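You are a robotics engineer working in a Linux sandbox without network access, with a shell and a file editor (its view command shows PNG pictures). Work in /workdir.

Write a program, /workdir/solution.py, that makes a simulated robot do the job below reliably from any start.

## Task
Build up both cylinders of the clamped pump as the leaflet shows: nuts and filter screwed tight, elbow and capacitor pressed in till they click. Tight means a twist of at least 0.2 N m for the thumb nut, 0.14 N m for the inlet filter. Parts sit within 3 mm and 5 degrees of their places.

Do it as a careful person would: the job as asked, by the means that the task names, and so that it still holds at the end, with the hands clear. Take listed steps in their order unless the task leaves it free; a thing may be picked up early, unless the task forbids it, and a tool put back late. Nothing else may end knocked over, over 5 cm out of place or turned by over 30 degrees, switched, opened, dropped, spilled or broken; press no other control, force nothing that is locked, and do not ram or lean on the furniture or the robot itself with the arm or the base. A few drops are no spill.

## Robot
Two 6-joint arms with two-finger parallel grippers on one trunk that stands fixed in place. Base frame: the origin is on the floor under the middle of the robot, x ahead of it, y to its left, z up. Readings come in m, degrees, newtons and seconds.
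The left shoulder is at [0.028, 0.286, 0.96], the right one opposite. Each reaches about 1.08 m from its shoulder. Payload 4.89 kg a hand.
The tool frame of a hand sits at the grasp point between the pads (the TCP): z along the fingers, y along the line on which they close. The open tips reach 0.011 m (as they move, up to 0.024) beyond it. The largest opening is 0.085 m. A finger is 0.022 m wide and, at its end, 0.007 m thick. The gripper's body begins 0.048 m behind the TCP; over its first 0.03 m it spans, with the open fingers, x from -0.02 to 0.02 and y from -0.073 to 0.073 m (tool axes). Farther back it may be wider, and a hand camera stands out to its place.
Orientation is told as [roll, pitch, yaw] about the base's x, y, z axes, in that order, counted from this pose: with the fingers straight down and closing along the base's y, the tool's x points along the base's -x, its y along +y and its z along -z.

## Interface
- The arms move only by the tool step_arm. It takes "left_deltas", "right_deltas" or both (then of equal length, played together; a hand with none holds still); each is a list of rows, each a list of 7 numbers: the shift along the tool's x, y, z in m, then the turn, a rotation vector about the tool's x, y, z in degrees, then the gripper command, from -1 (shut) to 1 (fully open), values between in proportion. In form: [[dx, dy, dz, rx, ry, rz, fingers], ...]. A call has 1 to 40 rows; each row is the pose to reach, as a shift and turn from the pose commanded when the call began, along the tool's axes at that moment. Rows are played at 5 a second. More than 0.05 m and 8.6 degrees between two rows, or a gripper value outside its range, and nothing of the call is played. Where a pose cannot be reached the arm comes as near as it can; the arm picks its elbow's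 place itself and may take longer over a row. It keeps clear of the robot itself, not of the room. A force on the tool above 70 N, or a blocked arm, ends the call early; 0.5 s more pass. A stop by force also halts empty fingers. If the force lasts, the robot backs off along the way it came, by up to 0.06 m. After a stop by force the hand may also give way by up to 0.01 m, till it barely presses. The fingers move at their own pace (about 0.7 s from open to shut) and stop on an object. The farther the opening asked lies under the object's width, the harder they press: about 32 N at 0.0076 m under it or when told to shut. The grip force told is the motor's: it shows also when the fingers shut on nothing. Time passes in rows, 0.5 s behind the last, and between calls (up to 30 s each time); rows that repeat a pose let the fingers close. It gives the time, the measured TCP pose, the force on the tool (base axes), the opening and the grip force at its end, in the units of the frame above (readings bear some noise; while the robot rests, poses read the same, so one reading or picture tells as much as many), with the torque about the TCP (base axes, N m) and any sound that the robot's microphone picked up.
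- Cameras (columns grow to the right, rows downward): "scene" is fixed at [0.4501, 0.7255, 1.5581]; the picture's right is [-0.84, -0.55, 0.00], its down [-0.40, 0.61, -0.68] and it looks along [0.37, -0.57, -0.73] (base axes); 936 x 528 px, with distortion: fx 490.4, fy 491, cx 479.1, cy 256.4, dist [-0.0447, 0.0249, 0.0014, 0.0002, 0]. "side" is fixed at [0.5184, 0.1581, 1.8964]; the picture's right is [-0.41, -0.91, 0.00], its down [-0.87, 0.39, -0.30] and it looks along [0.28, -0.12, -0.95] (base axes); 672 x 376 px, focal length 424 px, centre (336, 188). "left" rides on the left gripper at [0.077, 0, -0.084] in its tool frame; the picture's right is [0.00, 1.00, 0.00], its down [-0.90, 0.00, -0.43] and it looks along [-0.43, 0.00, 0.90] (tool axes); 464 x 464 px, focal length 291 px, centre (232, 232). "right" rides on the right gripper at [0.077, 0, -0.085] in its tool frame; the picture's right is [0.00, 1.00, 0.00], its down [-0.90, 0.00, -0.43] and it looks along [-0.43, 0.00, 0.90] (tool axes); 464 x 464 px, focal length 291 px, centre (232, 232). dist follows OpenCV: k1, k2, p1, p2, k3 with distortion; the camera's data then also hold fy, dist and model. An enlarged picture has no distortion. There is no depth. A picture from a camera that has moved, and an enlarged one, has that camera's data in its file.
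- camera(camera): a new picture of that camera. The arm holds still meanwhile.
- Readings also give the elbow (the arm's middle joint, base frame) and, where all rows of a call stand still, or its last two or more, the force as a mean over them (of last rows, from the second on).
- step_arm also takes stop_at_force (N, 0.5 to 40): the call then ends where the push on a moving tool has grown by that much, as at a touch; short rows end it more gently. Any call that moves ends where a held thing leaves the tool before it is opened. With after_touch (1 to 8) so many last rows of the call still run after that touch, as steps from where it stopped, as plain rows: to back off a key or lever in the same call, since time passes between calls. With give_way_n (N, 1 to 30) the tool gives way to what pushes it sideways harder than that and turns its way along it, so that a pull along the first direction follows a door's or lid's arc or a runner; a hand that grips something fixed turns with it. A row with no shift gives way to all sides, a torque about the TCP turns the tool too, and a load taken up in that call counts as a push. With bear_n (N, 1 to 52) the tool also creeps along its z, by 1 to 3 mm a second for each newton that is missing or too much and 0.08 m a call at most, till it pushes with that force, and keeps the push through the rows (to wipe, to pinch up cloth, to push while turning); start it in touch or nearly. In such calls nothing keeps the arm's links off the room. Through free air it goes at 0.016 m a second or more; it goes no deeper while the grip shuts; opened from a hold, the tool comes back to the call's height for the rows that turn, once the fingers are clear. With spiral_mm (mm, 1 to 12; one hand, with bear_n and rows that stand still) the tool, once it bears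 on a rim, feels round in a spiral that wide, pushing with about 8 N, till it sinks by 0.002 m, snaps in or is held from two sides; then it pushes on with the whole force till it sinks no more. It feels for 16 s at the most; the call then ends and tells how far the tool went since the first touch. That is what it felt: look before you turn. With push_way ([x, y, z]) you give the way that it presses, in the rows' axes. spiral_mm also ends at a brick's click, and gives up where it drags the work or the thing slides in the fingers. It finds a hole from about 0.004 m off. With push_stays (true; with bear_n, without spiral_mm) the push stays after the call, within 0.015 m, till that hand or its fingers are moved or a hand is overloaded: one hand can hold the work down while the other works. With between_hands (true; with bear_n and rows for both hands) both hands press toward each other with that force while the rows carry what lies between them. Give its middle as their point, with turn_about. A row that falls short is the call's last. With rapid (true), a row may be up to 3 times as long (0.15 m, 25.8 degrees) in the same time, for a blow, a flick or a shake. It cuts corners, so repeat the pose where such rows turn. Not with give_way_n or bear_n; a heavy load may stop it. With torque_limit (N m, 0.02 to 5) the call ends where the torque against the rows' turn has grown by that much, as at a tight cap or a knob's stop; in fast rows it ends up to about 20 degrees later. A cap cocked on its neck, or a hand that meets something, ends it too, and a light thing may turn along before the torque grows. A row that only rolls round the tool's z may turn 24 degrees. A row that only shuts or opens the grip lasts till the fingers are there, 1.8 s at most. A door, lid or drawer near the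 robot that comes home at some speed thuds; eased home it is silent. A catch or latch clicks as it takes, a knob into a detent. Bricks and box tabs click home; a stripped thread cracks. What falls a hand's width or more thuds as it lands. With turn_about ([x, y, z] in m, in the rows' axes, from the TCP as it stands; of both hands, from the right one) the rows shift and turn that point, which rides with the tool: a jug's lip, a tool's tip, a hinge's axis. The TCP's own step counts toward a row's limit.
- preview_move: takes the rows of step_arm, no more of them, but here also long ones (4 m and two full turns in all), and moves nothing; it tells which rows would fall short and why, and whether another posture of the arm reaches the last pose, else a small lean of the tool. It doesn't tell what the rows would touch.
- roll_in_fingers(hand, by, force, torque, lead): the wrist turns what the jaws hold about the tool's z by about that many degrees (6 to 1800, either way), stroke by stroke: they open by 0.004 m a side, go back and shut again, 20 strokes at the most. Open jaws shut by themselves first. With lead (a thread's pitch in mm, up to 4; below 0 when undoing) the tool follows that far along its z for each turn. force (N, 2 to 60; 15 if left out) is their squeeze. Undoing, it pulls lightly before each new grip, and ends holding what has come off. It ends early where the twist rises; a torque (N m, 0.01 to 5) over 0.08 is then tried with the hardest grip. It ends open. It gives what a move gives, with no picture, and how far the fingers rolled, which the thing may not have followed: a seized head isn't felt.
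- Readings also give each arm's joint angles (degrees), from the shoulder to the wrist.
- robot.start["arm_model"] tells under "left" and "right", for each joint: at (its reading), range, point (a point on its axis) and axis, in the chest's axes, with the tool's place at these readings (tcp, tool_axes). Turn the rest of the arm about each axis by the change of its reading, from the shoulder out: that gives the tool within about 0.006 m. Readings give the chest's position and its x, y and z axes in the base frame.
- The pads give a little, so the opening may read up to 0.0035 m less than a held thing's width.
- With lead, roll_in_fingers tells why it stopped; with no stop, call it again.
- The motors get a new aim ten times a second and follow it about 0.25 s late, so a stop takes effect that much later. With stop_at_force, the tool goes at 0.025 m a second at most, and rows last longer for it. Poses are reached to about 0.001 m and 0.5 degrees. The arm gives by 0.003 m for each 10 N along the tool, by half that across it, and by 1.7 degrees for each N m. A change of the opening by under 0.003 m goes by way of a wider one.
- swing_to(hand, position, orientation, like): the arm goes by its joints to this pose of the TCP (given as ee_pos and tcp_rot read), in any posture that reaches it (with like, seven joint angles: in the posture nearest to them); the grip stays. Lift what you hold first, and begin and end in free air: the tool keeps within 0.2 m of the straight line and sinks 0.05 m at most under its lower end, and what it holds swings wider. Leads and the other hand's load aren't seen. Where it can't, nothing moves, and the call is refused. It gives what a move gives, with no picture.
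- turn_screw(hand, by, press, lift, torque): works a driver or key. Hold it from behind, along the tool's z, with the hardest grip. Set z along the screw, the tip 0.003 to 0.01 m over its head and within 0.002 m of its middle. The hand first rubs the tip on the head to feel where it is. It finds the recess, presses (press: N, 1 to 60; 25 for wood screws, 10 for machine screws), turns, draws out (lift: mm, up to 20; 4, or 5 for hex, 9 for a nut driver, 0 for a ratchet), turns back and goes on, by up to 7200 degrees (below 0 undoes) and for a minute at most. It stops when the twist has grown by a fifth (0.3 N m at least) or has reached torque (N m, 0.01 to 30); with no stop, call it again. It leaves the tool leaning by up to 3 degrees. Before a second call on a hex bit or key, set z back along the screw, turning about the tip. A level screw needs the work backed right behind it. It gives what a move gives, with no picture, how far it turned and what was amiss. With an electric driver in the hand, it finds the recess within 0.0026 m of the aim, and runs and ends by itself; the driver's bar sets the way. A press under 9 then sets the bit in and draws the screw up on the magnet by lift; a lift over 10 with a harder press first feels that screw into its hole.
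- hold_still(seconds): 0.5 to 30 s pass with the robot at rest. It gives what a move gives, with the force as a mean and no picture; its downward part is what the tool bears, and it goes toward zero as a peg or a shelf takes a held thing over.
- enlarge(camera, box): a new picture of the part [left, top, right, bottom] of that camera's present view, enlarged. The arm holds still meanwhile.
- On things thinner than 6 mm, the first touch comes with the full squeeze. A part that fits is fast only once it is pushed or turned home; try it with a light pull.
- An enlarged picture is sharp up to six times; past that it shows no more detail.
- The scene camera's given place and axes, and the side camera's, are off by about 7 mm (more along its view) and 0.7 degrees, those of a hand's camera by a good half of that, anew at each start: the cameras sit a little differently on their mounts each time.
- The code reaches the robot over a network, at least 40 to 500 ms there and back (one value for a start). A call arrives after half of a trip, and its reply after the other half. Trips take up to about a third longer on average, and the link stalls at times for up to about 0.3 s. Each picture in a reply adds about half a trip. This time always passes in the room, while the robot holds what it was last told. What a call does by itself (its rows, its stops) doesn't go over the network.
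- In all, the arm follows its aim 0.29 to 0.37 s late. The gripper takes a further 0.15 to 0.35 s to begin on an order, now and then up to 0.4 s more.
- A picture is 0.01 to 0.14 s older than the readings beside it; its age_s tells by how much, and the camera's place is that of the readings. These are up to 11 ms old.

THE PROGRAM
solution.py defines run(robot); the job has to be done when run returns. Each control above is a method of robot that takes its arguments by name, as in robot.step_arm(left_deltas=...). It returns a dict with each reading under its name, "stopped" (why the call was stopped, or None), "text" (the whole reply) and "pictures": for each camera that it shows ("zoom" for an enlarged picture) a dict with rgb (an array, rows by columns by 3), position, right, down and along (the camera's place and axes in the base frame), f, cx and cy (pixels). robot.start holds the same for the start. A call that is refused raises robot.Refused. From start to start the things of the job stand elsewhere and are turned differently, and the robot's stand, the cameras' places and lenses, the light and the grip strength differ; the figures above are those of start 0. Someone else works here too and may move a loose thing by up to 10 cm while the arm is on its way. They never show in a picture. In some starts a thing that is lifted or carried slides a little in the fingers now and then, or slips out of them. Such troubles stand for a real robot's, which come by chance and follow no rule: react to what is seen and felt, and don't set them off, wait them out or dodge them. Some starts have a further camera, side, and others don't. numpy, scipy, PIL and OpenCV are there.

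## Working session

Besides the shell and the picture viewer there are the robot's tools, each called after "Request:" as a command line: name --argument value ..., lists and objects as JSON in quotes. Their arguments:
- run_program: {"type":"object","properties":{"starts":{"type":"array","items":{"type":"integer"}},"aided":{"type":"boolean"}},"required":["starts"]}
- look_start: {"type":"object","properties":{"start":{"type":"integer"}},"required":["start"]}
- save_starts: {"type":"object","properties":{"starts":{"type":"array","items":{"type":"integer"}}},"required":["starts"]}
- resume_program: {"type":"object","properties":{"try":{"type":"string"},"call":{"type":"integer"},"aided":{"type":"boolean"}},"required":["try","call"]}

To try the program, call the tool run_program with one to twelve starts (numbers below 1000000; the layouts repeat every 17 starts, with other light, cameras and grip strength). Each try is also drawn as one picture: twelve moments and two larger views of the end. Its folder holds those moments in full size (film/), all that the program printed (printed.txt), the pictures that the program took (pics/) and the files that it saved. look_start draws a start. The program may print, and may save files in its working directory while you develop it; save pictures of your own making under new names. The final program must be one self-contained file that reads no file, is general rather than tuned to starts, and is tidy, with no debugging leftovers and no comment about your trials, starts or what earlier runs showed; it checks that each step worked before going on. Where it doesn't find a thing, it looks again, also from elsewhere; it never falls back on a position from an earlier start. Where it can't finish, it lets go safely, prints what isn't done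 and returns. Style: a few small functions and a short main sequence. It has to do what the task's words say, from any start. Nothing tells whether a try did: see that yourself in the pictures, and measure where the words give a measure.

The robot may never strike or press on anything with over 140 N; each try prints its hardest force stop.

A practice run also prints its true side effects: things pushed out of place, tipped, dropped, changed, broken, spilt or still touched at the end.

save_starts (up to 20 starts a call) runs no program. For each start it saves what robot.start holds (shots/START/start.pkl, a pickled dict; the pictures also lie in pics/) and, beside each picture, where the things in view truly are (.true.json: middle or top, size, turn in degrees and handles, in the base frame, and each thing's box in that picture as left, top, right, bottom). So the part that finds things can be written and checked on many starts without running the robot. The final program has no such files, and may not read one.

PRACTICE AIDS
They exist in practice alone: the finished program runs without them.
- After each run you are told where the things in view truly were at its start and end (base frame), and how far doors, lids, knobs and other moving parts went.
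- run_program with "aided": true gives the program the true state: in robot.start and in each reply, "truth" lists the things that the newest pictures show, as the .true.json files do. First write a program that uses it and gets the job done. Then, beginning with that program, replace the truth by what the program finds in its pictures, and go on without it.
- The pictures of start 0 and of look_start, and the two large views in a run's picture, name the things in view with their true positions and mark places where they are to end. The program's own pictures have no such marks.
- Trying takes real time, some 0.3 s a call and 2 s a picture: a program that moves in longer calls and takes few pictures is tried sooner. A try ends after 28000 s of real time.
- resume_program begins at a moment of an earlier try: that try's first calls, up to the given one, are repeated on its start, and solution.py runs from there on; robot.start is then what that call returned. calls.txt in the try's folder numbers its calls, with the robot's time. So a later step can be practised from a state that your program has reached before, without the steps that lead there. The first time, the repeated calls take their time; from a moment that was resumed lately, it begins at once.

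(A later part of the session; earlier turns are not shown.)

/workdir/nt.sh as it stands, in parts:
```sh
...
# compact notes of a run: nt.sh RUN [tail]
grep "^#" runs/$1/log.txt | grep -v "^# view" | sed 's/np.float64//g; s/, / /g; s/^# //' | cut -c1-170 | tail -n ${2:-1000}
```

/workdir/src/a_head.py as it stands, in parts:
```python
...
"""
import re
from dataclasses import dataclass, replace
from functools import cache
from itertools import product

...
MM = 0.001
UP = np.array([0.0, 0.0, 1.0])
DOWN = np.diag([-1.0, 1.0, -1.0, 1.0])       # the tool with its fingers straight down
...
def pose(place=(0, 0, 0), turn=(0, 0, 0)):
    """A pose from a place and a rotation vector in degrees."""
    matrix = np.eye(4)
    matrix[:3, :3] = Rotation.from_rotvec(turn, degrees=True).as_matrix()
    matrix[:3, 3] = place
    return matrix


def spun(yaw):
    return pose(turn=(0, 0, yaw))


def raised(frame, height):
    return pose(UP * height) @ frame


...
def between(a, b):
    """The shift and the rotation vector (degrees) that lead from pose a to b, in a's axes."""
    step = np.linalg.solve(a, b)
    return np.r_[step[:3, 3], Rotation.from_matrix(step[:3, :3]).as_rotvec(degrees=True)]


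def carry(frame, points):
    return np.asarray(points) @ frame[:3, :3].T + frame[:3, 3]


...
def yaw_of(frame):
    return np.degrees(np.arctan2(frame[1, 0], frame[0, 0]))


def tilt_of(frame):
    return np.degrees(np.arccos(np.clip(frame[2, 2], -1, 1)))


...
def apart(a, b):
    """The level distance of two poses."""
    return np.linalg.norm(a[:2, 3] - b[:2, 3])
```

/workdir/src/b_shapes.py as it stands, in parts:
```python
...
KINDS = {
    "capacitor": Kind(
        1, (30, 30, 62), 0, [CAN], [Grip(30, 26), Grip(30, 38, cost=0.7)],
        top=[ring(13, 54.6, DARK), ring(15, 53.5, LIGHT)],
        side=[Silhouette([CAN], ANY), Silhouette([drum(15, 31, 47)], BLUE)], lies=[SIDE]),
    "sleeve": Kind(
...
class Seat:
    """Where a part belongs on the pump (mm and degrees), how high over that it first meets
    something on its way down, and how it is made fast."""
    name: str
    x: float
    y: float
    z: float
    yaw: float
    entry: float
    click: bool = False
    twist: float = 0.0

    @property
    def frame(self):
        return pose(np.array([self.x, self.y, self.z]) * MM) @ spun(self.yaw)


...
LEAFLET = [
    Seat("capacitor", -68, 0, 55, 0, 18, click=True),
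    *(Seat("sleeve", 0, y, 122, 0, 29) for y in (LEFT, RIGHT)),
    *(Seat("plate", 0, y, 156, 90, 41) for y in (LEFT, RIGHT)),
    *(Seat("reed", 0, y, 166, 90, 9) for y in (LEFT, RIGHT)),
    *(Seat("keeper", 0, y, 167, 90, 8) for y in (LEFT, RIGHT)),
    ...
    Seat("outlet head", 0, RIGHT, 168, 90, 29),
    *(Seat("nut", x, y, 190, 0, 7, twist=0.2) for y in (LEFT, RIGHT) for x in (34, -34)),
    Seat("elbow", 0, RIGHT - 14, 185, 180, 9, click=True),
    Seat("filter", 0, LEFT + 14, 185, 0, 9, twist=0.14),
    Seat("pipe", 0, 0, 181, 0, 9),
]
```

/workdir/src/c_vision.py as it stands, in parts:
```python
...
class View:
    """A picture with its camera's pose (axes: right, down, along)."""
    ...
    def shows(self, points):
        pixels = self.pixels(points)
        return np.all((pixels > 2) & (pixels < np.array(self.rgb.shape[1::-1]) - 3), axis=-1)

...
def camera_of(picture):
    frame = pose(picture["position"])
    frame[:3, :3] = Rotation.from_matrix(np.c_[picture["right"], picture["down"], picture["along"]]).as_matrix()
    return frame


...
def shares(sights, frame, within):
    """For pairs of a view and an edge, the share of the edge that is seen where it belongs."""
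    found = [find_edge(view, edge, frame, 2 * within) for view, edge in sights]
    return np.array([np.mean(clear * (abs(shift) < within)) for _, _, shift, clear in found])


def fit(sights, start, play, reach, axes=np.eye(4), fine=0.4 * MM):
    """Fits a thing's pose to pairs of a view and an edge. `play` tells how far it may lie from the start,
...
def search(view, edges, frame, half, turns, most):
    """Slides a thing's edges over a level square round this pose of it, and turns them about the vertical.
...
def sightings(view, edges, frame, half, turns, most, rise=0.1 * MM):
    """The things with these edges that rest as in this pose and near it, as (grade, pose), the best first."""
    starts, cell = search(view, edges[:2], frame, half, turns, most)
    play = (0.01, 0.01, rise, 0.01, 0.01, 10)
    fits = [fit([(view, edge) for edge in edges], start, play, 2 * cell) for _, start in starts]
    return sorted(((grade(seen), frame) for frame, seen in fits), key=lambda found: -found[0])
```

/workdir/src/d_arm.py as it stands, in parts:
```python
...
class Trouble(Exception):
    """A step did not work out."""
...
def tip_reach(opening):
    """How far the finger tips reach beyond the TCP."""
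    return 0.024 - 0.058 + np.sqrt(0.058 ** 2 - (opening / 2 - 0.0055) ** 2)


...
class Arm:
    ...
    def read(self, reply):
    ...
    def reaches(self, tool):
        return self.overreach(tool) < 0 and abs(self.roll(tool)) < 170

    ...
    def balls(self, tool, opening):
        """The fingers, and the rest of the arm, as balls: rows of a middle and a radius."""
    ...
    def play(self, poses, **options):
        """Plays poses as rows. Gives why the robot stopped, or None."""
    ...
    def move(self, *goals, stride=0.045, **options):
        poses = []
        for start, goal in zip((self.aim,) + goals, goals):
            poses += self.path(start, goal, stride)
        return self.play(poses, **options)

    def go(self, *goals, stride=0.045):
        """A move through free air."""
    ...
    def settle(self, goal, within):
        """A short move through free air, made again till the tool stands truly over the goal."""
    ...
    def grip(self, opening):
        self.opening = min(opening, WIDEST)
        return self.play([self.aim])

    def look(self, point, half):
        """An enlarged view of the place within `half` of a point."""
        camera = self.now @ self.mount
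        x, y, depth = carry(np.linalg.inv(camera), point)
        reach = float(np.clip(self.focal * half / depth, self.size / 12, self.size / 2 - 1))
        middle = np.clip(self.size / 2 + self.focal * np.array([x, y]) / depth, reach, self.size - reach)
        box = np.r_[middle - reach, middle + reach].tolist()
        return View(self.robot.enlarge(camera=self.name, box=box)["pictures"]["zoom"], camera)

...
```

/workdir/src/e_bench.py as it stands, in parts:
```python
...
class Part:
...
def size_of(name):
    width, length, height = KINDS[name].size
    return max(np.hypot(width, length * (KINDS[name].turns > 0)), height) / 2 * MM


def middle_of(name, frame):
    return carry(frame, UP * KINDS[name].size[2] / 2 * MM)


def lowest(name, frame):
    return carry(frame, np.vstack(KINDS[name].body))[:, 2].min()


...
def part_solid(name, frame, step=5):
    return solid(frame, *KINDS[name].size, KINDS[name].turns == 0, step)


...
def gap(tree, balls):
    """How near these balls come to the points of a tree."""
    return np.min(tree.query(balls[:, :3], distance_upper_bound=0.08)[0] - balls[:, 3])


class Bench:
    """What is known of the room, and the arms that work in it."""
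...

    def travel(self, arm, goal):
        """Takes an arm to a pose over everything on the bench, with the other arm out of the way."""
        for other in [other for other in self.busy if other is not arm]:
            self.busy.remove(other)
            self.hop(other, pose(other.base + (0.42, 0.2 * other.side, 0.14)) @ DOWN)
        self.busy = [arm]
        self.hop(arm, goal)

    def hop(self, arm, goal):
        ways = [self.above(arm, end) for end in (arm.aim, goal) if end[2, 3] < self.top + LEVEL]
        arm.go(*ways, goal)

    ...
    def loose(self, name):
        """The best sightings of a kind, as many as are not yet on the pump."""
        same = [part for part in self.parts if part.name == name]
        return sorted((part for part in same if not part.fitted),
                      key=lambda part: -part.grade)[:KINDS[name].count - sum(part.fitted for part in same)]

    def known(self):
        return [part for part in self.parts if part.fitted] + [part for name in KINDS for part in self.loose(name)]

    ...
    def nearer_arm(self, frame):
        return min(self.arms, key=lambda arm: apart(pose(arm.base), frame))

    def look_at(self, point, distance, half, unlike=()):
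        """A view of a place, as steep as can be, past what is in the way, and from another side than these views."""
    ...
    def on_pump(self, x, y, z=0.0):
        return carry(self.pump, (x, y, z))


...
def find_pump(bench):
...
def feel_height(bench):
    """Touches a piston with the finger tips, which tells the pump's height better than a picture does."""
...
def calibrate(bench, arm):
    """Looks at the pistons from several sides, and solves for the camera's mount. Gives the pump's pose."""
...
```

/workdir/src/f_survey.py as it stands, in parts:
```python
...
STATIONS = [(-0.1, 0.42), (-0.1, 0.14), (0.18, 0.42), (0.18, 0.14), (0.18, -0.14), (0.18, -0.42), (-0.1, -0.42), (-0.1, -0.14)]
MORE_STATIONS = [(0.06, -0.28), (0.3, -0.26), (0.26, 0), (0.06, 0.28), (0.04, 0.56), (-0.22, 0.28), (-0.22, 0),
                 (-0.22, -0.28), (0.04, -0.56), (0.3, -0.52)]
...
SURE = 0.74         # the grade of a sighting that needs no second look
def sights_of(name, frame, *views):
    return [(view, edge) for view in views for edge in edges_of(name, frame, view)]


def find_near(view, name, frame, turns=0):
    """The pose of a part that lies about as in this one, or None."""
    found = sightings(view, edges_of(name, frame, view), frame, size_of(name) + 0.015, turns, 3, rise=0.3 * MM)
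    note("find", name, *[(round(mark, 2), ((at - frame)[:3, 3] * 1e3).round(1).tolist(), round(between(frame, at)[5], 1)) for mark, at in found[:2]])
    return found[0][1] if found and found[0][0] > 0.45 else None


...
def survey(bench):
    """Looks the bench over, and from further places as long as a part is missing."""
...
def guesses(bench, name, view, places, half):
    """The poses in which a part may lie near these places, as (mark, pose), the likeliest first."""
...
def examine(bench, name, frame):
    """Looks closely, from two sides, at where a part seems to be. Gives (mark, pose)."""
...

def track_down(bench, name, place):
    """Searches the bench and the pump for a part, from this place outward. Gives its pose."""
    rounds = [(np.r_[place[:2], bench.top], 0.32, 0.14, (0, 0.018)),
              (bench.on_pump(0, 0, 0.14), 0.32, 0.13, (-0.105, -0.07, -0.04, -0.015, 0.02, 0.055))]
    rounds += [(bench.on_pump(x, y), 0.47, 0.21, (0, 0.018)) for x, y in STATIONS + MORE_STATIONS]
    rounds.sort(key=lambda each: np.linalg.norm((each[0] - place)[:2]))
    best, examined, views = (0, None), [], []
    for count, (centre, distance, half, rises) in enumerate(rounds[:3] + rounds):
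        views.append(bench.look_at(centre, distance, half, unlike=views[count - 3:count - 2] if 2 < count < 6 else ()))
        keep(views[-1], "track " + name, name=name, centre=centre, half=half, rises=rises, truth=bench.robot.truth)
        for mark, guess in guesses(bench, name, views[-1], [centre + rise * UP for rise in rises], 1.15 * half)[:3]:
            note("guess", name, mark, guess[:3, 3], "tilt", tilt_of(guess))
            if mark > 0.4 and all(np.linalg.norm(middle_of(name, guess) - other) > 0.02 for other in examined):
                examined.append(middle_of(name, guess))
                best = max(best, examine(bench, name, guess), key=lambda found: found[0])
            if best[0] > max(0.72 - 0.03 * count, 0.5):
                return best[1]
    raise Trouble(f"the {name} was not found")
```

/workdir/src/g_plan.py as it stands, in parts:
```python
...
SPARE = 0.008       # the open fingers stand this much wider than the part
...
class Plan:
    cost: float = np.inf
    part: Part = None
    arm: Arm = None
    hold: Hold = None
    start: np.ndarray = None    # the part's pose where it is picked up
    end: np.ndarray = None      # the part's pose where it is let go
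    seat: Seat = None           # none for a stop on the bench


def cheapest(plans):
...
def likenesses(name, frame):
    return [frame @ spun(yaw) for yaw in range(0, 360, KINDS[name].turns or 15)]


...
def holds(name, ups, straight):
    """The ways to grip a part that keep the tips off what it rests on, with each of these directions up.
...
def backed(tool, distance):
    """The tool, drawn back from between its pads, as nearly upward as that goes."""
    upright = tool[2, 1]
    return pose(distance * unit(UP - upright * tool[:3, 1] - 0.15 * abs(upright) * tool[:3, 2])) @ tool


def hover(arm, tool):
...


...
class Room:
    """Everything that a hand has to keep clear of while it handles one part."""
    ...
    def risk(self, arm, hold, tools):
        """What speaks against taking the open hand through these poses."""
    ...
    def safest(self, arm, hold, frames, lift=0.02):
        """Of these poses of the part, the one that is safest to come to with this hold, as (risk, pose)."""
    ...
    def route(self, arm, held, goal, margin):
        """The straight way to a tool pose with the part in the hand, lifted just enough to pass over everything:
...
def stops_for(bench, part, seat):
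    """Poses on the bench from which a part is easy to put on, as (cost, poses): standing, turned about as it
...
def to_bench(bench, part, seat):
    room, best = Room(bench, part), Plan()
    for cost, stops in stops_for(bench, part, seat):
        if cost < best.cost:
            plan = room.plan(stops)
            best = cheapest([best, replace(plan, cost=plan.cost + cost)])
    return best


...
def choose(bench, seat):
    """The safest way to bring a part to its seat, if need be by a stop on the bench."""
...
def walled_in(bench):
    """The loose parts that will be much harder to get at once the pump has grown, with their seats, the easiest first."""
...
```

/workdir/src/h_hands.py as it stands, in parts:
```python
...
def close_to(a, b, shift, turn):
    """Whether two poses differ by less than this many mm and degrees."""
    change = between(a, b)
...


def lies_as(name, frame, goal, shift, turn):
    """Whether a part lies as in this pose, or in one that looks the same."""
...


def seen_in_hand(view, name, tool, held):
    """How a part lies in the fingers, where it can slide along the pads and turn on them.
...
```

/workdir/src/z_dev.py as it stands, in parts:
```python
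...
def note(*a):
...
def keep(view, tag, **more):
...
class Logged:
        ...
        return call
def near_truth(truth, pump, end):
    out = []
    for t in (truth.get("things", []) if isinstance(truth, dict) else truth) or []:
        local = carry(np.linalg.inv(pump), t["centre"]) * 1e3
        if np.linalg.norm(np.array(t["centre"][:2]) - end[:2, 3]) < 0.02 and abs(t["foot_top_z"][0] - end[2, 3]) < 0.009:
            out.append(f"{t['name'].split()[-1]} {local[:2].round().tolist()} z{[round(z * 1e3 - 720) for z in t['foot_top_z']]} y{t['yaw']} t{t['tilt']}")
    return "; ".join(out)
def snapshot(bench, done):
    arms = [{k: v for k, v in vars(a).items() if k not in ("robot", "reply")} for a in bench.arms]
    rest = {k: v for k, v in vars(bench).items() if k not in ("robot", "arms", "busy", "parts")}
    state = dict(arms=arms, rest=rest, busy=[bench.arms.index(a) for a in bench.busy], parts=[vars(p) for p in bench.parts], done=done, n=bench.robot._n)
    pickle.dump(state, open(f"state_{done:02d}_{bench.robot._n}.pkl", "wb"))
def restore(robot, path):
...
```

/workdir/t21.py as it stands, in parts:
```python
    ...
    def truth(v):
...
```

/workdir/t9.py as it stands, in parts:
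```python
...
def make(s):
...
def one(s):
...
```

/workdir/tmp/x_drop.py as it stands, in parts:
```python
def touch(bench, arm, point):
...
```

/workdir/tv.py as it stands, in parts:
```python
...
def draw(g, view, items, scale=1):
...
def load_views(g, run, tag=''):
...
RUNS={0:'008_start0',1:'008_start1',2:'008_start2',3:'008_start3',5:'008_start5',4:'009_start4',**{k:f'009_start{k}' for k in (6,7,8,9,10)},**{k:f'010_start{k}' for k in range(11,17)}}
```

```bash
cd /workdir && python - <<'EOF'
import re
def sub(path, old, new, count=1):
    s=open(path).read()
    assert s.count(old)>=1, (path, old)
    open(path,'w').write(s.replace(old,new) if count==0 else s.replace(old,new,count))

# shapes: thread pitch, pipe seat
sub('src/b_shapes.py','''    twist: float = 0.0

''','''    twist: float = 0.0
    pitch: float = 0.0

''')
sub('src/b_shapes.py','190, 0, 7, twist=0.2)','190, 0, 7, twist=0.2, pitch=1)')
sub('src/b_shapes.py','185, 0, 9, twist=0.14)','185, 0, 9, twist=0.14, pitch=1.5)')
sub('src/b_shapes.py','Seat("pipe", 0, 0, 181, 0, 9)','Seat("pipe", 0, 0, 180, 0, 10)')

# plans always know their seat
sub('src/g_plan.py','''    seat: Seat = None           # none for a stop on the bench
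''','''    seat: Seat = None
    stop: bool = False          # whether it only goes as far as a stop on the bench
''')
sub('src/g_plan.py','replace(plan, cost=plan.cost + cost)])','replace(plan, cost=plan.cost + cost, seat=seat, stop=True)])')

# arm: roll helper
sub('src/d_arm.py','''    def look(self, point, half):''','''    def twist(self, **given):
        """Turns what the fingers hold, stroke by stroke. Gives how many turns they made."""
        self.read(self.robot.roll_in_fingers(hand=self.name, **given))
        self.aim, self.opening = self.now, self.gap
        return abs(float(re.search(r"fingers rolled: (-?[\\d.]+)", self.reply["text"])[1])) / 360

    def look(self, point, half):''')

# tracking starts with a close look
s=open('src/f_survey.py').read()
s=s[:s.index('def track_down(')]+'''def suspects(bench, name, place):
    """Looks the bench and the pump over, from a place outward. Gives the poses in which a part seems to lie,
    each with the number of looks so far."""
    rounds = [(np.r_[place[:2], bench.top], 0.32, 0.14, (0, 0.018)),
              (bench.on_pump(0, 0, 0.14), 0.32, 0.13, (-0.105, -0.07, -0.04, -0.015, 0.02, 0.055))]
    rounds += [(bench.on_pump(x, y), 0.47, 0.21, (0, 0.018)) for x, y in STATIONS + MORE_STATIONS]
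    rounds.sort(key=lambda each: np.linalg.norm((each[0] - place)[:2]))
    views, given = [], []
    for count, (centre, distance, half, rises) in enumerate(rounds[:3] + rounds):
        views.append(bench.look_at(centre, distance, half, unlike=views[count - 3:count - 2] if 2 < count < 6 else ()))
        keep(views[-1], "track " + name, name=name, centre=centre, half=half, rises=rises, truth=bench.robot.truth)
        for mark, guess in guesses(bench, name, views[-1], [centre + rise * UP for rise in rises], 1.15 * half)[:3]:
            note("guess", name, mark, guess[:3, 3], "tilt", tilt_of(guess))
            if mark > 0.4 and all(np.linalg.norm(middle_of(name, guess) - other) > 0.02 for other in given):
                given.append(middle_of(name, guess))
                yield count, guess
        yield count, None


def track_down(bench, name, frame):
    """The pose of a part that was last known to be in this one. The longer the search, the less sure it has to be."""
    best = (0, None)
    for looks, guess in chain([(-2, frame)], suspects(bench, name, frame[:3, 3])):
        if guess is not None:
            best = max(best, examine(bench, name, guess), key=lambda found: found[0])
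        if best[0] > max(0.72 - 0.03 * looks, 0.5):
            return best[1]
    raise Trouble(f"the {name} was not found")


'''
open('src/f_survey.py','w').write(s)
sub('src/a_head.py','from itertools import product','from itertools import chain, product')
EOF
cat >> src/h_hands.py <<'EOF'


class Job:
    """One part's way from where it lies to where a plan takes it."""

    def __init__(self, bench, plan):
        self.bench, self.plan, self.room = bench, plan, Room(bench, plan.part)
        self.arm, self.part, self.name, self.seat = plan.arm, plan.part, plan.part.name, plan.seat
        self.end = plan.end
        self.held = np.linalg.inv(plan.hold.tool)       # the part's pose in the tool's frame
        self.lifted = False
        self.fast = not (plan.seat.click or plan.seat.twist)

    def look(self, frame):
        return self.arm.look(middle_of(self.name, frame), size_of(self.name) + 0.015)

    def tool(self, height):
        """The tool's pose with the part so many mm over the end of its way."""
        return raised(self.end, height * MM) @ np.linalg.inv(self.held)

    def height(self):
        note("at", (between(self.end, self.arm.now @ self.held) * [1e3, 1e3, 1e3, 1, 1, 1]).round(1), self.arm.force, self.arm.sounds)
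        return (self.arm.now - self.tool(0))[2, 3] / MM

    def tips(self, tool):
        """The height of the lowest corner of the finger tips."""
        width = self.plan.hold.width
        return carry(tool, list(product((-0.011, 0.011), (-width / 2, width / 2), [tip_reach(width)])))[:, 2].min()

    def feel_grip(self):
        if abs(self.arm.gap - self.plan.hold.width) > 0.004 or "left the tool" in (self.arm.reply["stopped"] or ""):
            raise Trouble(f"the fingers have no hold on the {self.name}")

    def guarded(self, goal, stride, force):
        """A move with the part in the hand that ends at a touch. Tells whether there was one."""
        stopped = self.arm.move(goal, stride=stride, stop_at_force=force)
        self.feel_grip()
        return stopped is not None

    def reach(self):
        """Brings the open fingers round the part, with two looks on the way. Gives its pose."""
        arm, hold = self.arm, self.plan.hold
        arm.opening = hold.width + SPARE
        self.bench.travel(arm, hover(arm, self.plan.start @ hold.tool))
        view = self.look(self.plan.start)
        frame = find_near(view, self.name, self.plan.start)
        keep(view, "spot " + self.name, name=self.name, frame=self.plan.start, found=[(0, frame)] * (frame is not None), truth=arm.robot.truth, tool=arm.now)
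        if frame is None or not close_to(self.plan.start, frame, 7, 7):
            raise Trouble(f"the {self.name} is not where it was")
        self.part.frame, tool = frame, frame @ hold.tool
        depth = part_solid(self.name, frame)[:, 2].max() - self.tips(tool)
        arm.settle(backed(tool, depth + 0.01), 1.2 * MM)
        view = self.look(frame)
        seen = shares(sights_of(self.name, frame, view), frame, 2 * MM)
        keep(view, "near " + self.name, name=self.name, frame=frame, found=[(seen.mean(), frame)], truth=arm.robot.truth, tool=arm.now)
        note("near", seen.round(2))
        if seen.mean() < 0.3:
            raise Trouble(f"the {self.name} is no longer under the hand")
        self.part.failed += (tool,)
        if not arm.move(tool, stride=0.003, stop_at_force=5):
            arm.settle(tool, 0.7 * MM)
        elif (arm.now - tool)[2, 3] > max(depth - 0.009, 0.0055):
            raise Trouble(f"the hand met something on its way to the {self.name}")
        return frame

    def pick(self):
        frame = self.reach()
        self.arm.grip(0)
        self.feel_grip()
        self.held[(0, 2), 3] = np.linalg.solve(self.arm.now, frame)[(0, 2), 3]
        if self.seat.twist and any(lies_as(self.name, frame, self.bench.pump @ seat.frame, 7, 10) for seat in LEAFLET if seat.twist):
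            self.unscrew()

    def lift(self, margin):
        """Lifts the part clear of what it rests on. Gives the rest of its way."""
        way = self.room.route(self.arm, self.held, self.tool(0), margin)
        self.lifted = True
        if self.arm.move(way[0], stride=0.006, stop_at_force=12):
            raise Trouble(f"the {self.name} did not come up with the hand")
        return way

    def turn_toward(self, ends):
        """Chooses among these ends by how the part now lies in the fingers. Tells whether one can be reached."""
        _, end = self.room.safest(self.arm, replace(self.plan.hold, tool=np.linalg.inv(self.held)), ends)
        self.end = self.end if end is None else end
        return end is not None

    def see_grip(self):
        """Sees how the part lies in the fingers. Tells whether it has kept its place in them."""
        self.feel_grip()
        view, before = self.look(self.arm.now @ self.held), self.held
        share, held = seen_in_hand(view, self.name, self.arm.now, before)
        keep(view, "hand " + self.name, name=self.name, frame=self.arm.now @ before, found=[(share, self.arm.now @ held)], tool=self.arm.now, truth=self.arm.robot.truth)
        note("in hand", self.name, share, (between(before, held) * [1e3, 1e3, 1e3, 1, 1, 1]).round(1), near_truth(self.arm.robot.truth, self.name, self.arm.now @ held))
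        if share < 0.42:
            raise Trouble(f"the {self.name} lies askew in the fingers")
        self.held = held
        if self.seat.twist and not self.plan.stop and (abs(held[0, 3]) > 1.8 * MM or tilt_of(held) < 176):
            raise Trouble(f"the {self.name} is off the hand's axis")
        if close_to(before, held, 3, 3):
            return True
        if not self.turn_toward(likenesses(self.name, self.end)):
            raise Trouble(f"the {self.name} has slid too far in the fingers")
        return False

    def bring(self):
        """Carries the part over the end of its way, and follows how it slides in the fingers."""
        self.lift(0.015)
        self.see_grip()
        for _ in range(3):
            self.arm.go(*self.room.route(self.arm, self.held, self.tool(0), 0.015), stride=0.02)
            if self.see_grip():
                return
        raise Trouble(f"the {self.name} keeps sliding in the fingers")

    def put_on(self):
        arm, seat = self.arm, self.seat
        free = max(0.7 - (self.tips(self.tool(0)) - self.end[2, 3]) / MM, 0)    # tips that reach under a thin part let it fall this far
        arm.settle(self.tool(seat.entry + 2.5), 0.4 * MM)
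        self.height()
        arm.sounds = []
        if not self.guarded(self.tool(seat.entry - 4), 0.001, 3):
            self.guarded(self.tool(free or -2), 0.002, 4)
        if self.height() > free + 1.5 or seat.click and "snap" not in arm.sounds:
            arm.play([arm.aim] * 3, bear_n=10, spiral_mm=3, push_way=(-arm.aim[2, :3]).tolist())
            self.feel_grip()
        if seat.click:
            self.press()
        elif seat.twist:
            self.screw()
        elif self.height() > free + 2:
            keep(self.look(self.end), "blocked " + self.name, name=self.name, frame=self.end, found=[], truth=arm.robot.truth)
            raise Trouble(f"the {self.name} did not go down")

    def press(self):
        for force in (12, 20, 28):
            if "snap" not in self.arm.sounds and self.height() < 5:
                self.guarded(raised(self.arm.aim, -0.012), 0.001, force)
        self.fast = "snap" in self.arm.sounds
        self.height()
        if not self.fast:
            raise Trouble(f"the {self.name} did not click")

    def screw(self):
        if self.height() > self.seat.entry + 0.5:
            raise Trouble(f"the {self.name} did not find its thread")
        self.lifted, turns = False, 0
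        while turns < 14:
            turns += max(self.arm.twist(by=1800, lead=self.seat.pitch, torque=1.4 * self.seat.twist), 0.1)
            note("turns", turns, self.height())
            if self.arm.reply["stopped"]:
                break
        self.fast = "torque asked" in (self.arm.reply["stopped"] or "") and turns * self.seat.pitch > 2.5

    def unscrew(self):
        for _ in range(4):
            self.arm.twist(by=-1800, lead=-self.seat.pitch, torque=0.6)
            if self.arm.reply["stopped"]:
                break
        self.arm.grip(0)
        self.feel_grip()

    def set_down(self):
        """Lowers what the fingers hold till it rests on something."""
        for height, stride in ((0.003, 0.002), (-0.004, 0.0007)):
            drop = self.bench.top + height - lowest(self.name, self.arm.now @ self.held)
            if self.arm.move(raised(self.arm.aim, drop), stride=stride, stop_at_force=2.5):
                break

    def let_go(self):
        arm = self.arm
        if arm.opening < self.plan.hold.width + 0.002:
            arm.grip(max(arm.gap, self.plan.hold.width) + SPARE)
        tool = arm.aim
        arm.move(backed(tool, 0.035), stride=0.007)
        arm.go(hover(arm, tool))

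    def do(self):
        self.pick()
        self.bring()
        self.part.failed = ()
        if self.plan.stop:
            self.set_down()
        else:
            self.put_on()
        self.part.frame = self.end
        self.let_go()

    def back_out(self):
        """Leaves the hand empty and in free air. What it still holds it lowers onto a bare place."""
        arm = self.arm
        arm.play([arm.aim] * 4)
        if self.lifted and arm.gap > 0.003:
            with suppress(Trouble):
                if any(self.turn_toward(stops) for _, stops in stops_for(self.bench, self.part, self.seat)):
                    arm.go(*self.lift(0.04), stride=0.02)
            arm.play([arm.aim] * 4)
            if arm.gap > 0.003:
                self.set_down()
        if self.lifted:
            self.part.frame = arm.now @ self.held
        self.let_go()

    def follow_up(self):
        """Sees whether the part is where it was left, and else searches for it."""
        bench, part = self.bench, self.part
        view = self.look(part.frame)
        frame, seen = fit(sights_of(self.name, part.frame, view), part.frame, (2 * MM, 2 * MM, 0.3 * MM, 0.3, 0.3, 2), 3 * MM)
        keep(view, "done " + self.name, name=self.name, frame=part.frame, found=[(seen.mean(), frame)], truth=self.arm.robot.truth, seat=not self.plan.stop)
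        note("done", seen.round(2), (between(part.frame, frame) * [1e3, 1e3, 1e3, 1, 1, 1]).round(1), near_truth(self.arm.robot.truth, self.name, part.frame))
        if seen.mean() < 0.45 or not close_to(frame, part.frame, 2.8, 4):
            bench.parts.remove(part)
            part.frame = track_down(bench, self.name, part.frame)
            bench.parts.append(part)
        part.fitted = self.fast and lies_as(self.name, part.frame, bench.pump @ self.seat.frame, 3, 5)


def attempt(bench, plan):
    """Carries out a plan, and tells whether the part is on its seat after that."""
    note("PLAN", plan.part.name, plan.arm.name, round(plan.cost, 1), "STOP" if plan.stop else "seat", "lean", round(180 - tilt_of(plan.start @ plan.hold.tool)), round(180 - tilt_of(plan.end @ plan.hold.tool)), plan.start[:3, 3].round(3), "tilt", round(tilt_of(plan.start)), round(tilt_of(plan.end)), plan.arm.reply["clock"])
    job = Job(bench, plan)
    try:
        job.do()
    except Trouble as trouble:
        print(f"trying again: {trouble}")
        note("TROUBLE", trouble)
        scene(bench)
        job.back_out()
    job.follow_up()
    return plan.part.fitted


def build(bench, seat):
    if not bench.loose(seat.name):
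        bench.parts.append(Part(seat.name, track_down(bench, seat.name, bench.pump), SURE))
    if not any(attempt(bench, choose(bench, seat)) for _ in range(8)):
        raise Trouble(f"the {seat.name} did not go on")


EOF
sed -i 's/^import re$/import re\nfrom contextlib import suppress/' src/a_head.py
cat > src/x_run.py <<'EOF'
def prepare(bench):
    """Finds the pump and the parts, and moves aside those that the growing pump would wall in."""
    find_pump(bench)
    feel_height(bench)
    nearer = bench.nearer_arm(bench.pump)
    bench.pump = {arm: calibrate(bench, arm) for arm in sorted(bench.arms, key=lambda arm: arm is not nearer)}[nearer]
    note("pump", bench.pump[:3, 3], yaw_of(bench.pump))
    survey(bench)
    note("known", len(bench.known()))
    snapshot(bench, 99)
    for part, seat in walled_in(bench):
        plan = to_bench(bench, part, seat)
        if plan.part:
            attempt(bench, plan)


def run(robot):
    robot = Logged(robot)
    bench, done = restore(robot, RESUME) if RESUME else (Bench(robot), 0)
    try:
        if not RESUME:
            prepare(bench)
        for seat in LEAFLET[done:UNTIL]:
            snapshot(bench, done)
            build(bench, seat)
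            done += 1
    except (Trouble, robot.Refused) as trouble:
        print(f"{trouble}; not put on: {', '.join(seat.name for seat in LEAFLET[done:])}")
        note("GAVE UP", trouble)
    with suppress(Trouble, robot.Refused):
        bench.park()
    note("END", done, bench.arms[0].reply["clock"], bench.arms[1].reply["clock"])
EOF
python - <<'EOF'
def sub(path, old, new):
    s=open(path).read(); assert old in s,(path,old); open(path,'w').write(s.replace(old,new,1))
sub('/workdir/src/e_bench.py','''    def travel(self, arm, goal):
        """Takes an arm to a pose over everything on the bench, with the other arm out of the way."""
        for other in [other for other in self.busy if other is not arm]:
            self.busy.remove(other)
            self.hop(other, pose(other.base + (0.42, 0.2 * other.side, 0.14)) @ DOWN)
        self.busy = [arm]
''','''    def park(self, but=None):
        for arm in [arm for arm in self.busy if arm is not but]:
            self.busy.remove(arm)
            self.hop(arm, pose(arm.base + (0.42, 0.2 * arm.side, 0.14)) @ DOWN)

    def travel(self, arm, goal):
        """Takes an arm to a pose over everything on the bench, with the other arm out of the way."""
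        self.park(but=arm)
        self.busy = [arm]
''')
s=open('/workdir/src/z_dev.py').read()
a=s.index('def near_truth'); b=s.index('def snapshot')
s=s[:a]+'''def near_truth(truth, name, frame):
    things = (truth.get("things", []) if isinstance(truth, dict) else truth) or []
    mid = carry(frame, UP * {"plate": 9.5, "keeper": 3.5}.get(name, KINDS[name].size[2] / 2) * MM)
    near = [t for t in things if name.split()[-1] == t["name"].split()[-1]]
    if not near:
        return ""
    t = min(near, key=lambda t: np.linalg.norm(t["centre"] - mid))
    return f"TRUE {((t['centre'] - mid) * 1e3).round().astype(int).tolist()} t{t['tilt']}"
def scene(bench):
    p = bench.robot.camera(camera="scene")["pictures"]["scene"]
    keep(View(p, camera_of(p)), "trouble", truth=bench.robot.truth)
'''+s[b:]
open('/workdir/src/z_dev.py','w').write(s)
EOF
cat > t10.py <<'EOF'
from t9 import *
def seq(s):
    b=make(s); out=[]; t=time.time()
    def do(pl,tag=''):
        room=Room(b,pl.part); b.busy=[pl.arm]
        lean=180-tilt_of(pl.start@pl.hold.tool)
        pl.arm.aim=pl.start@pl.hold.tool; pl.arm.gap=pl.hold.width
        t1=time.time(); way=room.route(pl.arm,np.linalg.inv(pl.hold.tool),pl.end@pl.hold.tool,0.015); t1=time.time()-t1
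        up=(way[0]-pl.arm.aim)[:3,3]*1e3; dn=(way[-1]-pl.end@pl.hold.tool)[:3,3]*1e3
        odd=up[2]>70 or np.abs(up[:2]).max()>1 or np.abs(dn[:2]).max()>1 or (not pl.stop and not 5<dn[2]-pl.seat.entry<40)
        if pl.cost>2.5 or lean>25 or pl.stop or odd: out.append('%s%s%s %s c%.1f t%d w%d%s'%(tag,pl.part.name,'*' if pl.stop else '',pl.arm.name[0],pl.cost,round(lean),pl.hold.width*1e3,' up%s dn%s'%(up.round(),dn.round()) if odd else ''))
        pl.part.frame=pl.end; pl.part.fitted=not pl.stop
    for part,seat in walled_in(b): do(to_bench(b,part,seat),'EARLY ')
    for seat in LEAFLET:
        for _ in range(3):
            try: pl=choose(b,seat)
            except Trouble as e: out.append('!!'+str(e)); break
            do(pl)
            if not pl.stop: break
    return s,out,time.time()-t
if __name__=='__main__':
    from multiprocessing import Pool
    with Pool(2) as p:
        for s,o,t in p.imap(seq,[int(a) for a in sys.argv[1:]] or range(17)): print(s,'%ds'%t,'; '.join(o),flush=True)
EOF
sed -i '/if s==10: b.parts.append/d; /if s==14: b.parts.append/d' t9.py
./build.sh - && OMP_NUM_THREADS=1 timeout 560 python t10.py
```

```text
1602 solution.py
None
0 45s sleeve l c0.6 t0 w50 up[ 0.  0. 43.] dn[ 0.  0. 89.]; sleeve r c5.0 t0 w50 up[-5. -2. 61.] dn[ 0.  0. 90.]; nut l c1.2 t0 w25 up[ -5.   2. 117.] dn[ 0.  0. 22.]; pipe r c3.3 t30 w11 up[ 0.  0. 43.] dn[ 0.  0. 66.]
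1 40s sleeve l c0.6 t0 w50 up[ 0.  0. 43.] dn[ 0.  0. 90.]; sleeve l c0.6 t0 w50 up[ 0.  0. 43.] dn[ 0.  0. 90.]; filter l c0.3 t0 w32 up[ 0.  0. 89.] dn[ 0.  0. 32.]; pipe l c0.9 t12 w11 up[  0.   0. 114.] dn[ 0.  0. 66.]
2 39s capacitor r c0.7 t7 w30 up[ 0.  0. 43.] dn[ 0.  0. 59.]; sleeve r c0.6 t0 w50 up[ 0.  0. 43.] dn[ 0.  0. 88.]; sleeve r c0.5 t0 w50 up[ 0.  0. 43.] dn[ 0.  0. 90.]; nut r c0.4 t0 w25 up[-5. -1. 88.] dn[ 0.  0. 22.]; elbow r c1.0 t7 w16 up[ 0.  0. 91.] dn[ 0.  0. 32.]; pipe r c0.7 t0 w11 up[ 0.  0. 92.] dn[ 0.  0. 67.]
3 34s capacitor r c1.2 t7 w30 up[ 0.  0. 43.] dn[ 0.  0. 60.]; sleeve r c0.6 t0 w50 up[ 0.  0. 43.] dn[ 0.  0. 90.]; sleeve r c2.6 t15 w50 up[ 0.  0. 43.] dn[ 0.  0. 90.]; filter* l c5.6 t7 w32 up[-14.   7. 127.] dn[ 0.  0. 43.]; pipe r c2.4 t21 w11 up[ 0.  0. 43.] dn[ 0.  0. 66.]
4 31s sleeve r c0.6 t0 w50 up[ 0.  0. 43.] dn[ 0.  0. 90.]; sleeve r c0.5 t0 w50 up[ 0.  0. 43.] dn[ 0.  0. 90.]; nut* r c4.9 t15 w25; elbow r c1.2 t7 w16 up[ -5.  -2. 122.] dn[ 0.  0. 32.]; filter* l c5.5 t15 w32; pipe r c2.1 t20 w11 up[ 0.  0. 43.] dn[ 0.  0. 66.]
5 40s EARLY nut* r c9.3 t37 w25; sleeve r c0.6 t0 w50 up[ 0.  0. 43.] dn[ 0.  0. 89.]; sleeve l c3.3 t15 w50 up[ 0.  0. 43.] dn[ 0.  0. 89.]; nut r c2.6 t0 w25 up[  0.   0. 101.] dn[ 0.  0. 22.]; nut* l c12.6 t53 w25; elbow r c1.3 t0 w16 up[  0.   0. 107.] dn[ 0.  0. 32.]; filter* l c12.7 t53 w32; pipe r c0.9 t0 w11 up[ 0.  0. 43.] dn[ 0.  0. 66.]
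6 38s sleeve l c0.5 t0 w50 up[ 0.  0. 43.] dn[ 0.  0. 90.]; sleeve l c1.3 t8 w50 up[ 0.  0. 43.] dn[ 0.  0. 90.]; nut l c4.2 t0 w25 up[  0.   0. 167.] dn[ 0.  0. 22.]; pipe l c0.7 t0 w11 up[ 0.  0. 43.] dn[ 0.  0. 66.]
7 45s capacitor l c0.9 t15 w30 up[ 0.  0. 43.] dn[ 0.  0. 60.]; sleeve l c0.7 t0 w50 up[ 0.  0. 43.] dn[ 0.  0. 90.]; sleeve l c1.3 t0 w50 up[ 0.  0. 43.] dn[ 0.  0. 90.]; inlet head* l c4.7 t0 w56; filter l c0.2 t0 w32 up[-5.  1. 76.] dn[ 0.  0. 32.]; pipe r c3.0 t30 w11 up[ 0.  0. 45.] dn[ 0.  0. 66.]
8 37s sleeve r c0.5 t0 w50 up[ 0.  0. 43.] dn[ 0.  0. 90.]; sleeve r c0.6 t0 w50 up[ 0.  0. 43.] dn[ 0.  0. 90.]; nut r c0.5 t0 w25 up[ 0.  0. 91.] dn[ 0.  0. 22.]; nut r c0.4 t0 w25 up[  0.   0. 115.] dn[ 0.  0. 22.]; pipe l c1.1 t15 w11 up[ 0.  0. 43.] dn[ 0.  0. 67.]
9 38s EARLY nut* r c8.7 t23 w25 up[ 0.  0. 89.] dn[ 0.  0. 43.]; sleeve r c0.6 t0 w50 up[ 0.  0. 43.] dn[ 0.  0. 90.]; sleeve r c1.4 t8 w50 up[ 0.  0. 43.] dn[ 0.  0. 90.]; pipe r c0.9 t7 w11 up[ 0.  0. 44.] dn[ 0.  0. 66.]
10 34s sleeve r c0.6 t0 w50 up[ 0.  0. 43.] dn[ 0.  0. 90.]; sleeve r c0.6 t0 w50 up[ 0.  0. 43.] dn[ 0.  0. 90.]; nut* l c7.1 t30 w25; elbow r c5.6 t23 w16 up[ -5.  -2. 112.] dn[ 0.  0. 29.]; filter* r c7.0 t30 w32; !!no pipe can be got at
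11 27s sleeve l c1.0 t0 w50 up[ 0.  0. 43.] dn[ 0.  0. 89.]; sleeve r c1.5 t8 w50 up[ 0.  0. 43.] dn[ 0.  0. 90.]; nut r c0.5 t0 w25 up[ 0.  0. 95.] dn[ 0.  0. 22.]; pipe r c2.3 t21 w11 up[ 0.  0. 43.] dn[ 0.  0. 66.]
12 34s EARLY filter* r c6.5 t15 w32 up[-5. -2. 89.] dn[ 0.  0. 43.]; EARLY nut* r c8.4 t37 w25; capacitor r c0.9 t15 w30 up[ 0.  0. 43.] dn[ 0.  0. 60.]; sleeve r c0.7 t0 w50 up[ 0.  0. 43.] dn[ 0.  0. 90.]; sleeve r c0.6 t0 w50 up[ 0.  0. 43.] dn[ 0.  0. 90.]; !!no elbow can be got at; pipe r c2.3 t25 w11 up[ 0.  0. 43.] dn[ 0.  0. 66.]
13 37s sleeve r c0.5 t0 w50 up[ 0.  0. 43.] dn[ 0.  0. 90.]; sleeve r c0.7 t0 w50 up[ 0.  0. 43.] dn[ 0.  0. 89.]; nut* r c5.3 t15 w25 up[  0.   0. 100.] dn[ 0.  0. 43.]; pipe r c0.5 t0 w11 up[ 0.  0. 43.] dn[ 0.  0. 66.]
14 54s EARLY elbow* r c10.1 t37 w16; capacitor r c0.6 t7 w30 up[ 0.  0. 43.] dn[ 0.  0. 75.]; sleeve r c1.4 t8 w50 up[ -5.  -2. 106.] dn[ 0.  0. 90.]; sleeve r c2.8 t15 w50 up[ 0.  0. 43.] dn[ 0.  0. 90.]; reed l c4.5 t30 w14; gasket l c3.1 t30 w56; nut r c0.5 t0 w25 up[ 0.  0. 90.] dn[ 0.  0. 22.]; nut r c2.9 t0 w25 up[ -9.  -4. 121.] dn[ 0.  0. 22.]; pipe r c3.7 t33 w11 up[ 0.  0. 43.] dn[ 0.  0. 66.]
15 58s EARLY nut* r c9.3 t7 w25 up[ -9.  -4. 117.] dn[ 0.  0. 43.]; capacitor r c0.7 t7 w30 up[ 0.  0. 43.] dn[ 0.  0. 60.]; sleeve r c0.6 t0 w50 up[ 0.  0. 43.] dn[ 0.  0. 90.]; sleeve r c0.6 t0 w50 up[ 0.  0. 43.] dn[ 0.  0. 90.]; reed l c4.5 t30 w14; gasket l c3.1 t30 w56; nut r c2.6 t0 w25 up[  0.   0. 123.] dn[ 0.  0. 22.]; nut* l c5.2 t15 w25 up[ -4.   2. 113.] dn[ 0.  0. 43.]; filter r c4.6 t0 w32 up[-18.  -9. 200.] dn[ 0.  0. 32.]; pipe r c2.0 t20 w11 up[ 0.  0. 43.] dn[ 0.  0. 66.]
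16 57s EARLY nut* r c8.9 t15 w25 up[ 0.  0. 76.] dn[ 0.  0. 43.]; sleeve r c0.6 t0 w50 up[ 0.  0. 43.] dn[ 0.  0. 89.]; sleeve* r c6.8 t30 w50; sleeve r c0.6 t0 w50 up[ 0.  0. 43.] dn[ 0.  0. 90.]; gasket r c2.8 t30 w56; nut* r c4.3 t8 w25; filter r c0.2 t0 w32 up[ 0.  0. 89.] dn[ 0.  0. 32.]; pipe r c0.7 t0 w11 up[ 0.  0. 43.] dn[ 0.  0. 66.]
```

```bash
cd /workdir && cat > t25.py <<'EOF'
from t9 import *
np.set_printoptions(suppress=True,linewidth=200,precision=3)
def upto(s,name):
    b=make(s)
    def do(pl): b.busy=[pl.arm]; pl.part.frame=pl.end; pl.part.fitted=not pl.stop
    for seat in LEAFLET:
        if seat.name==name: return b,seat
        p=b.loose(seat.name)[0]; p.frame=b.pump@seat.frame; p.fitted=True
for s,name in ((10,'pipe'),(12,'elbow')):
    b0=make(s); p=b0.loose(name)[0]
    print(s,name,p.frame[:3,3],yaw_of(p.frame),'local',carry(np.linalg.inv(b0.pump),p.frame[:3,3]),'pump',b0.pump[:3,3],yaw_of(b0.pump),'arms',[a.base for a in b0.arms])
    print(' near',[(q.name,round(apart(q.frame,p.frame),3)) for q in b0.known() if apart(q.frame,p.frame)<0.15])
    for b in (b0,upto(s,name)[0]):
        p=b.loose(name)[0]; room=Room(b,p); res=[]
        for hold in holds(name,np.array([UP,UP]),False):
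            for arm in b.arms:
                for fr in likenesses(name,p.frame):
                    tool=fr@hold.tool
                    if not arm.reaches(raised(tool,0.02)): continue
                    f,bd=arm.balls(tool,hold.width+SPARE); f[:,2]+=room.underfoot
                    res.append((round(room.safest(arm,hold,[fr])[0],1),round(room.risk(arm,hold,[tool]),1),arm.name,round(180-tilt_of(tool)),round(hold.width*1e3),round(min(gap(room.things,f),1)*1e3),round(min(gap(room.things,bd),1)*1e3),round((np.min(bd[:,2]-bd[:,3])-b.top)*1e3)))
        print('  ',len(res),sorted(res,key=lambda r:(r[0],r[1],-r[6]))[:6])
EOF
OMP_NUM_THREADS=1 python t25.py | sed 's/np.float64//g'
```

```text
Traceback (most recent call last):
  File "/workdir/t25.py", line 10, in <module>
    b0=make(s); p=b0.loose(name)[0]
                  ~~~~~~~~~~~~~~^^^
IndexError: list index out of range
```

```bash
cd /workdir && cat > t26.py <<'EOF'
from t9 import *
b=make(10)
print([(p.name,round(p.grade,2)) for p in b.parts if p.name=='pipe'], len(b.known()), b.pump[:3,3], yaw_of(b.pump))
print(carry(np.linalg.inv(b.pump),(1.093,-0.345,0.72)))
vs=load_views(g,RUNS[10],'survey'); ims=[]
for v in vs:
    if v.shows(np.array([1.093,-0.345,0.75])):
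        fr=pose((1.093,-0.345,0.72))@spun(157+90)
        print(v.file,v.info['centre'],[(round(m,2),f[:3,3].round(3)) for m,f in sightings(v,KINDS['pipe'].top,pose(v.info['centre']),0.24,180,5)])
        ims.append(draw(g,v,[('',KINDS['pipe'].top,fr)],2))
print(len(vs))
if ims: cv2.imwrite('tmp/v.png',np.hstack(ims)[...,::-1])
EOF
OMP_NUM_THREADS=1 python t26.py; sed -i "s/for s,name in ((10,'pipe'),(12,'elbow'))/for s,name in ((12,'elbow'),)/" t25.py;  OMP_NUM_THREADS=1 python t25.py | sed 's/np.float64//g'
```

```text
[] 19 [ 0.78990783 -0.05046208  0.72099968] -0.18499312633290202
[ 0.30404157 -0.29355778 -0.00099968]
/workdir/runs/009_start10/views/015_survey.pkl [ 0.97945482 -0.19107481  0.72099968] [(np.float64(0.47), array([ 1.088, -0.344,  0.721])), (np.float64(0.38), array([ 0.854, -0.095,  0.721])), (np.float64(0.37), array([ 1.052, -0.328,  0.721])), (np.float64(0.35), array([ 0.854, -0.12 ,  0.721])), (np.float64(0.34), array([ 0.855, -0.005,  0.721]))]
/workdir/runs/009_start10/views/016_survey.pkl [ 0.97855077 -0.47107335  0.72099968] [(np.float64(0.49), array([ 1.094, -0.344,  0.721])), (np.float64(0.34), array([ 0.887, -0.485,  0.721])), (np.float64(0.34), array([ 0.886, -0.442,  0.721])), (np.float64(0.25), array([ 0.849, -0.485,  0.721])), (np.float64(0.19), array([ 0.832, -0.436,  0.721]))]
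8
12 elbow [0.931 0.03  0.721] 72.97338078525021 local [0.14  0.082 0.   ] pump [ 0.79  -0.05   0.721] -0.6590917255343576 arms [array([0.06, 0.42, 0.96]), array([ 0.06, -0.42,  0.96])]
 near [('nut', (0.044)), ('elbow', (0.0)), ('filter', (0.137))]
   66 [(inf, inf, 'right', 22, 30, 20, -1, 44), (inf, inf, 'right', 22, 30, 20, -1, 44), (inf, inf, 'left', 15, 16, 22, -5, 53), (inf, inf, 'left', 37, 16, 24, -9, 48), (inf, inf, 'right', 67, 30, 15, -9, -5), (inf, inf, 'right', 67, 30, 15, -9, -29)]
   66 [(inf, inf, 'left', 15, 16, 58, -5, 53), (inf, inf, 'right', 22, 30, 40, -7, 44), (inf, inf, 'right', 22, 30, 40, -7, 44), (inf, inf, 'right', 67, 30, 34, -9, -5), (inf, inf, 'right', 67, 30, 34, -9, -29), (inf, inf, 'left', 15, 16, 57, -11, 47)]
```

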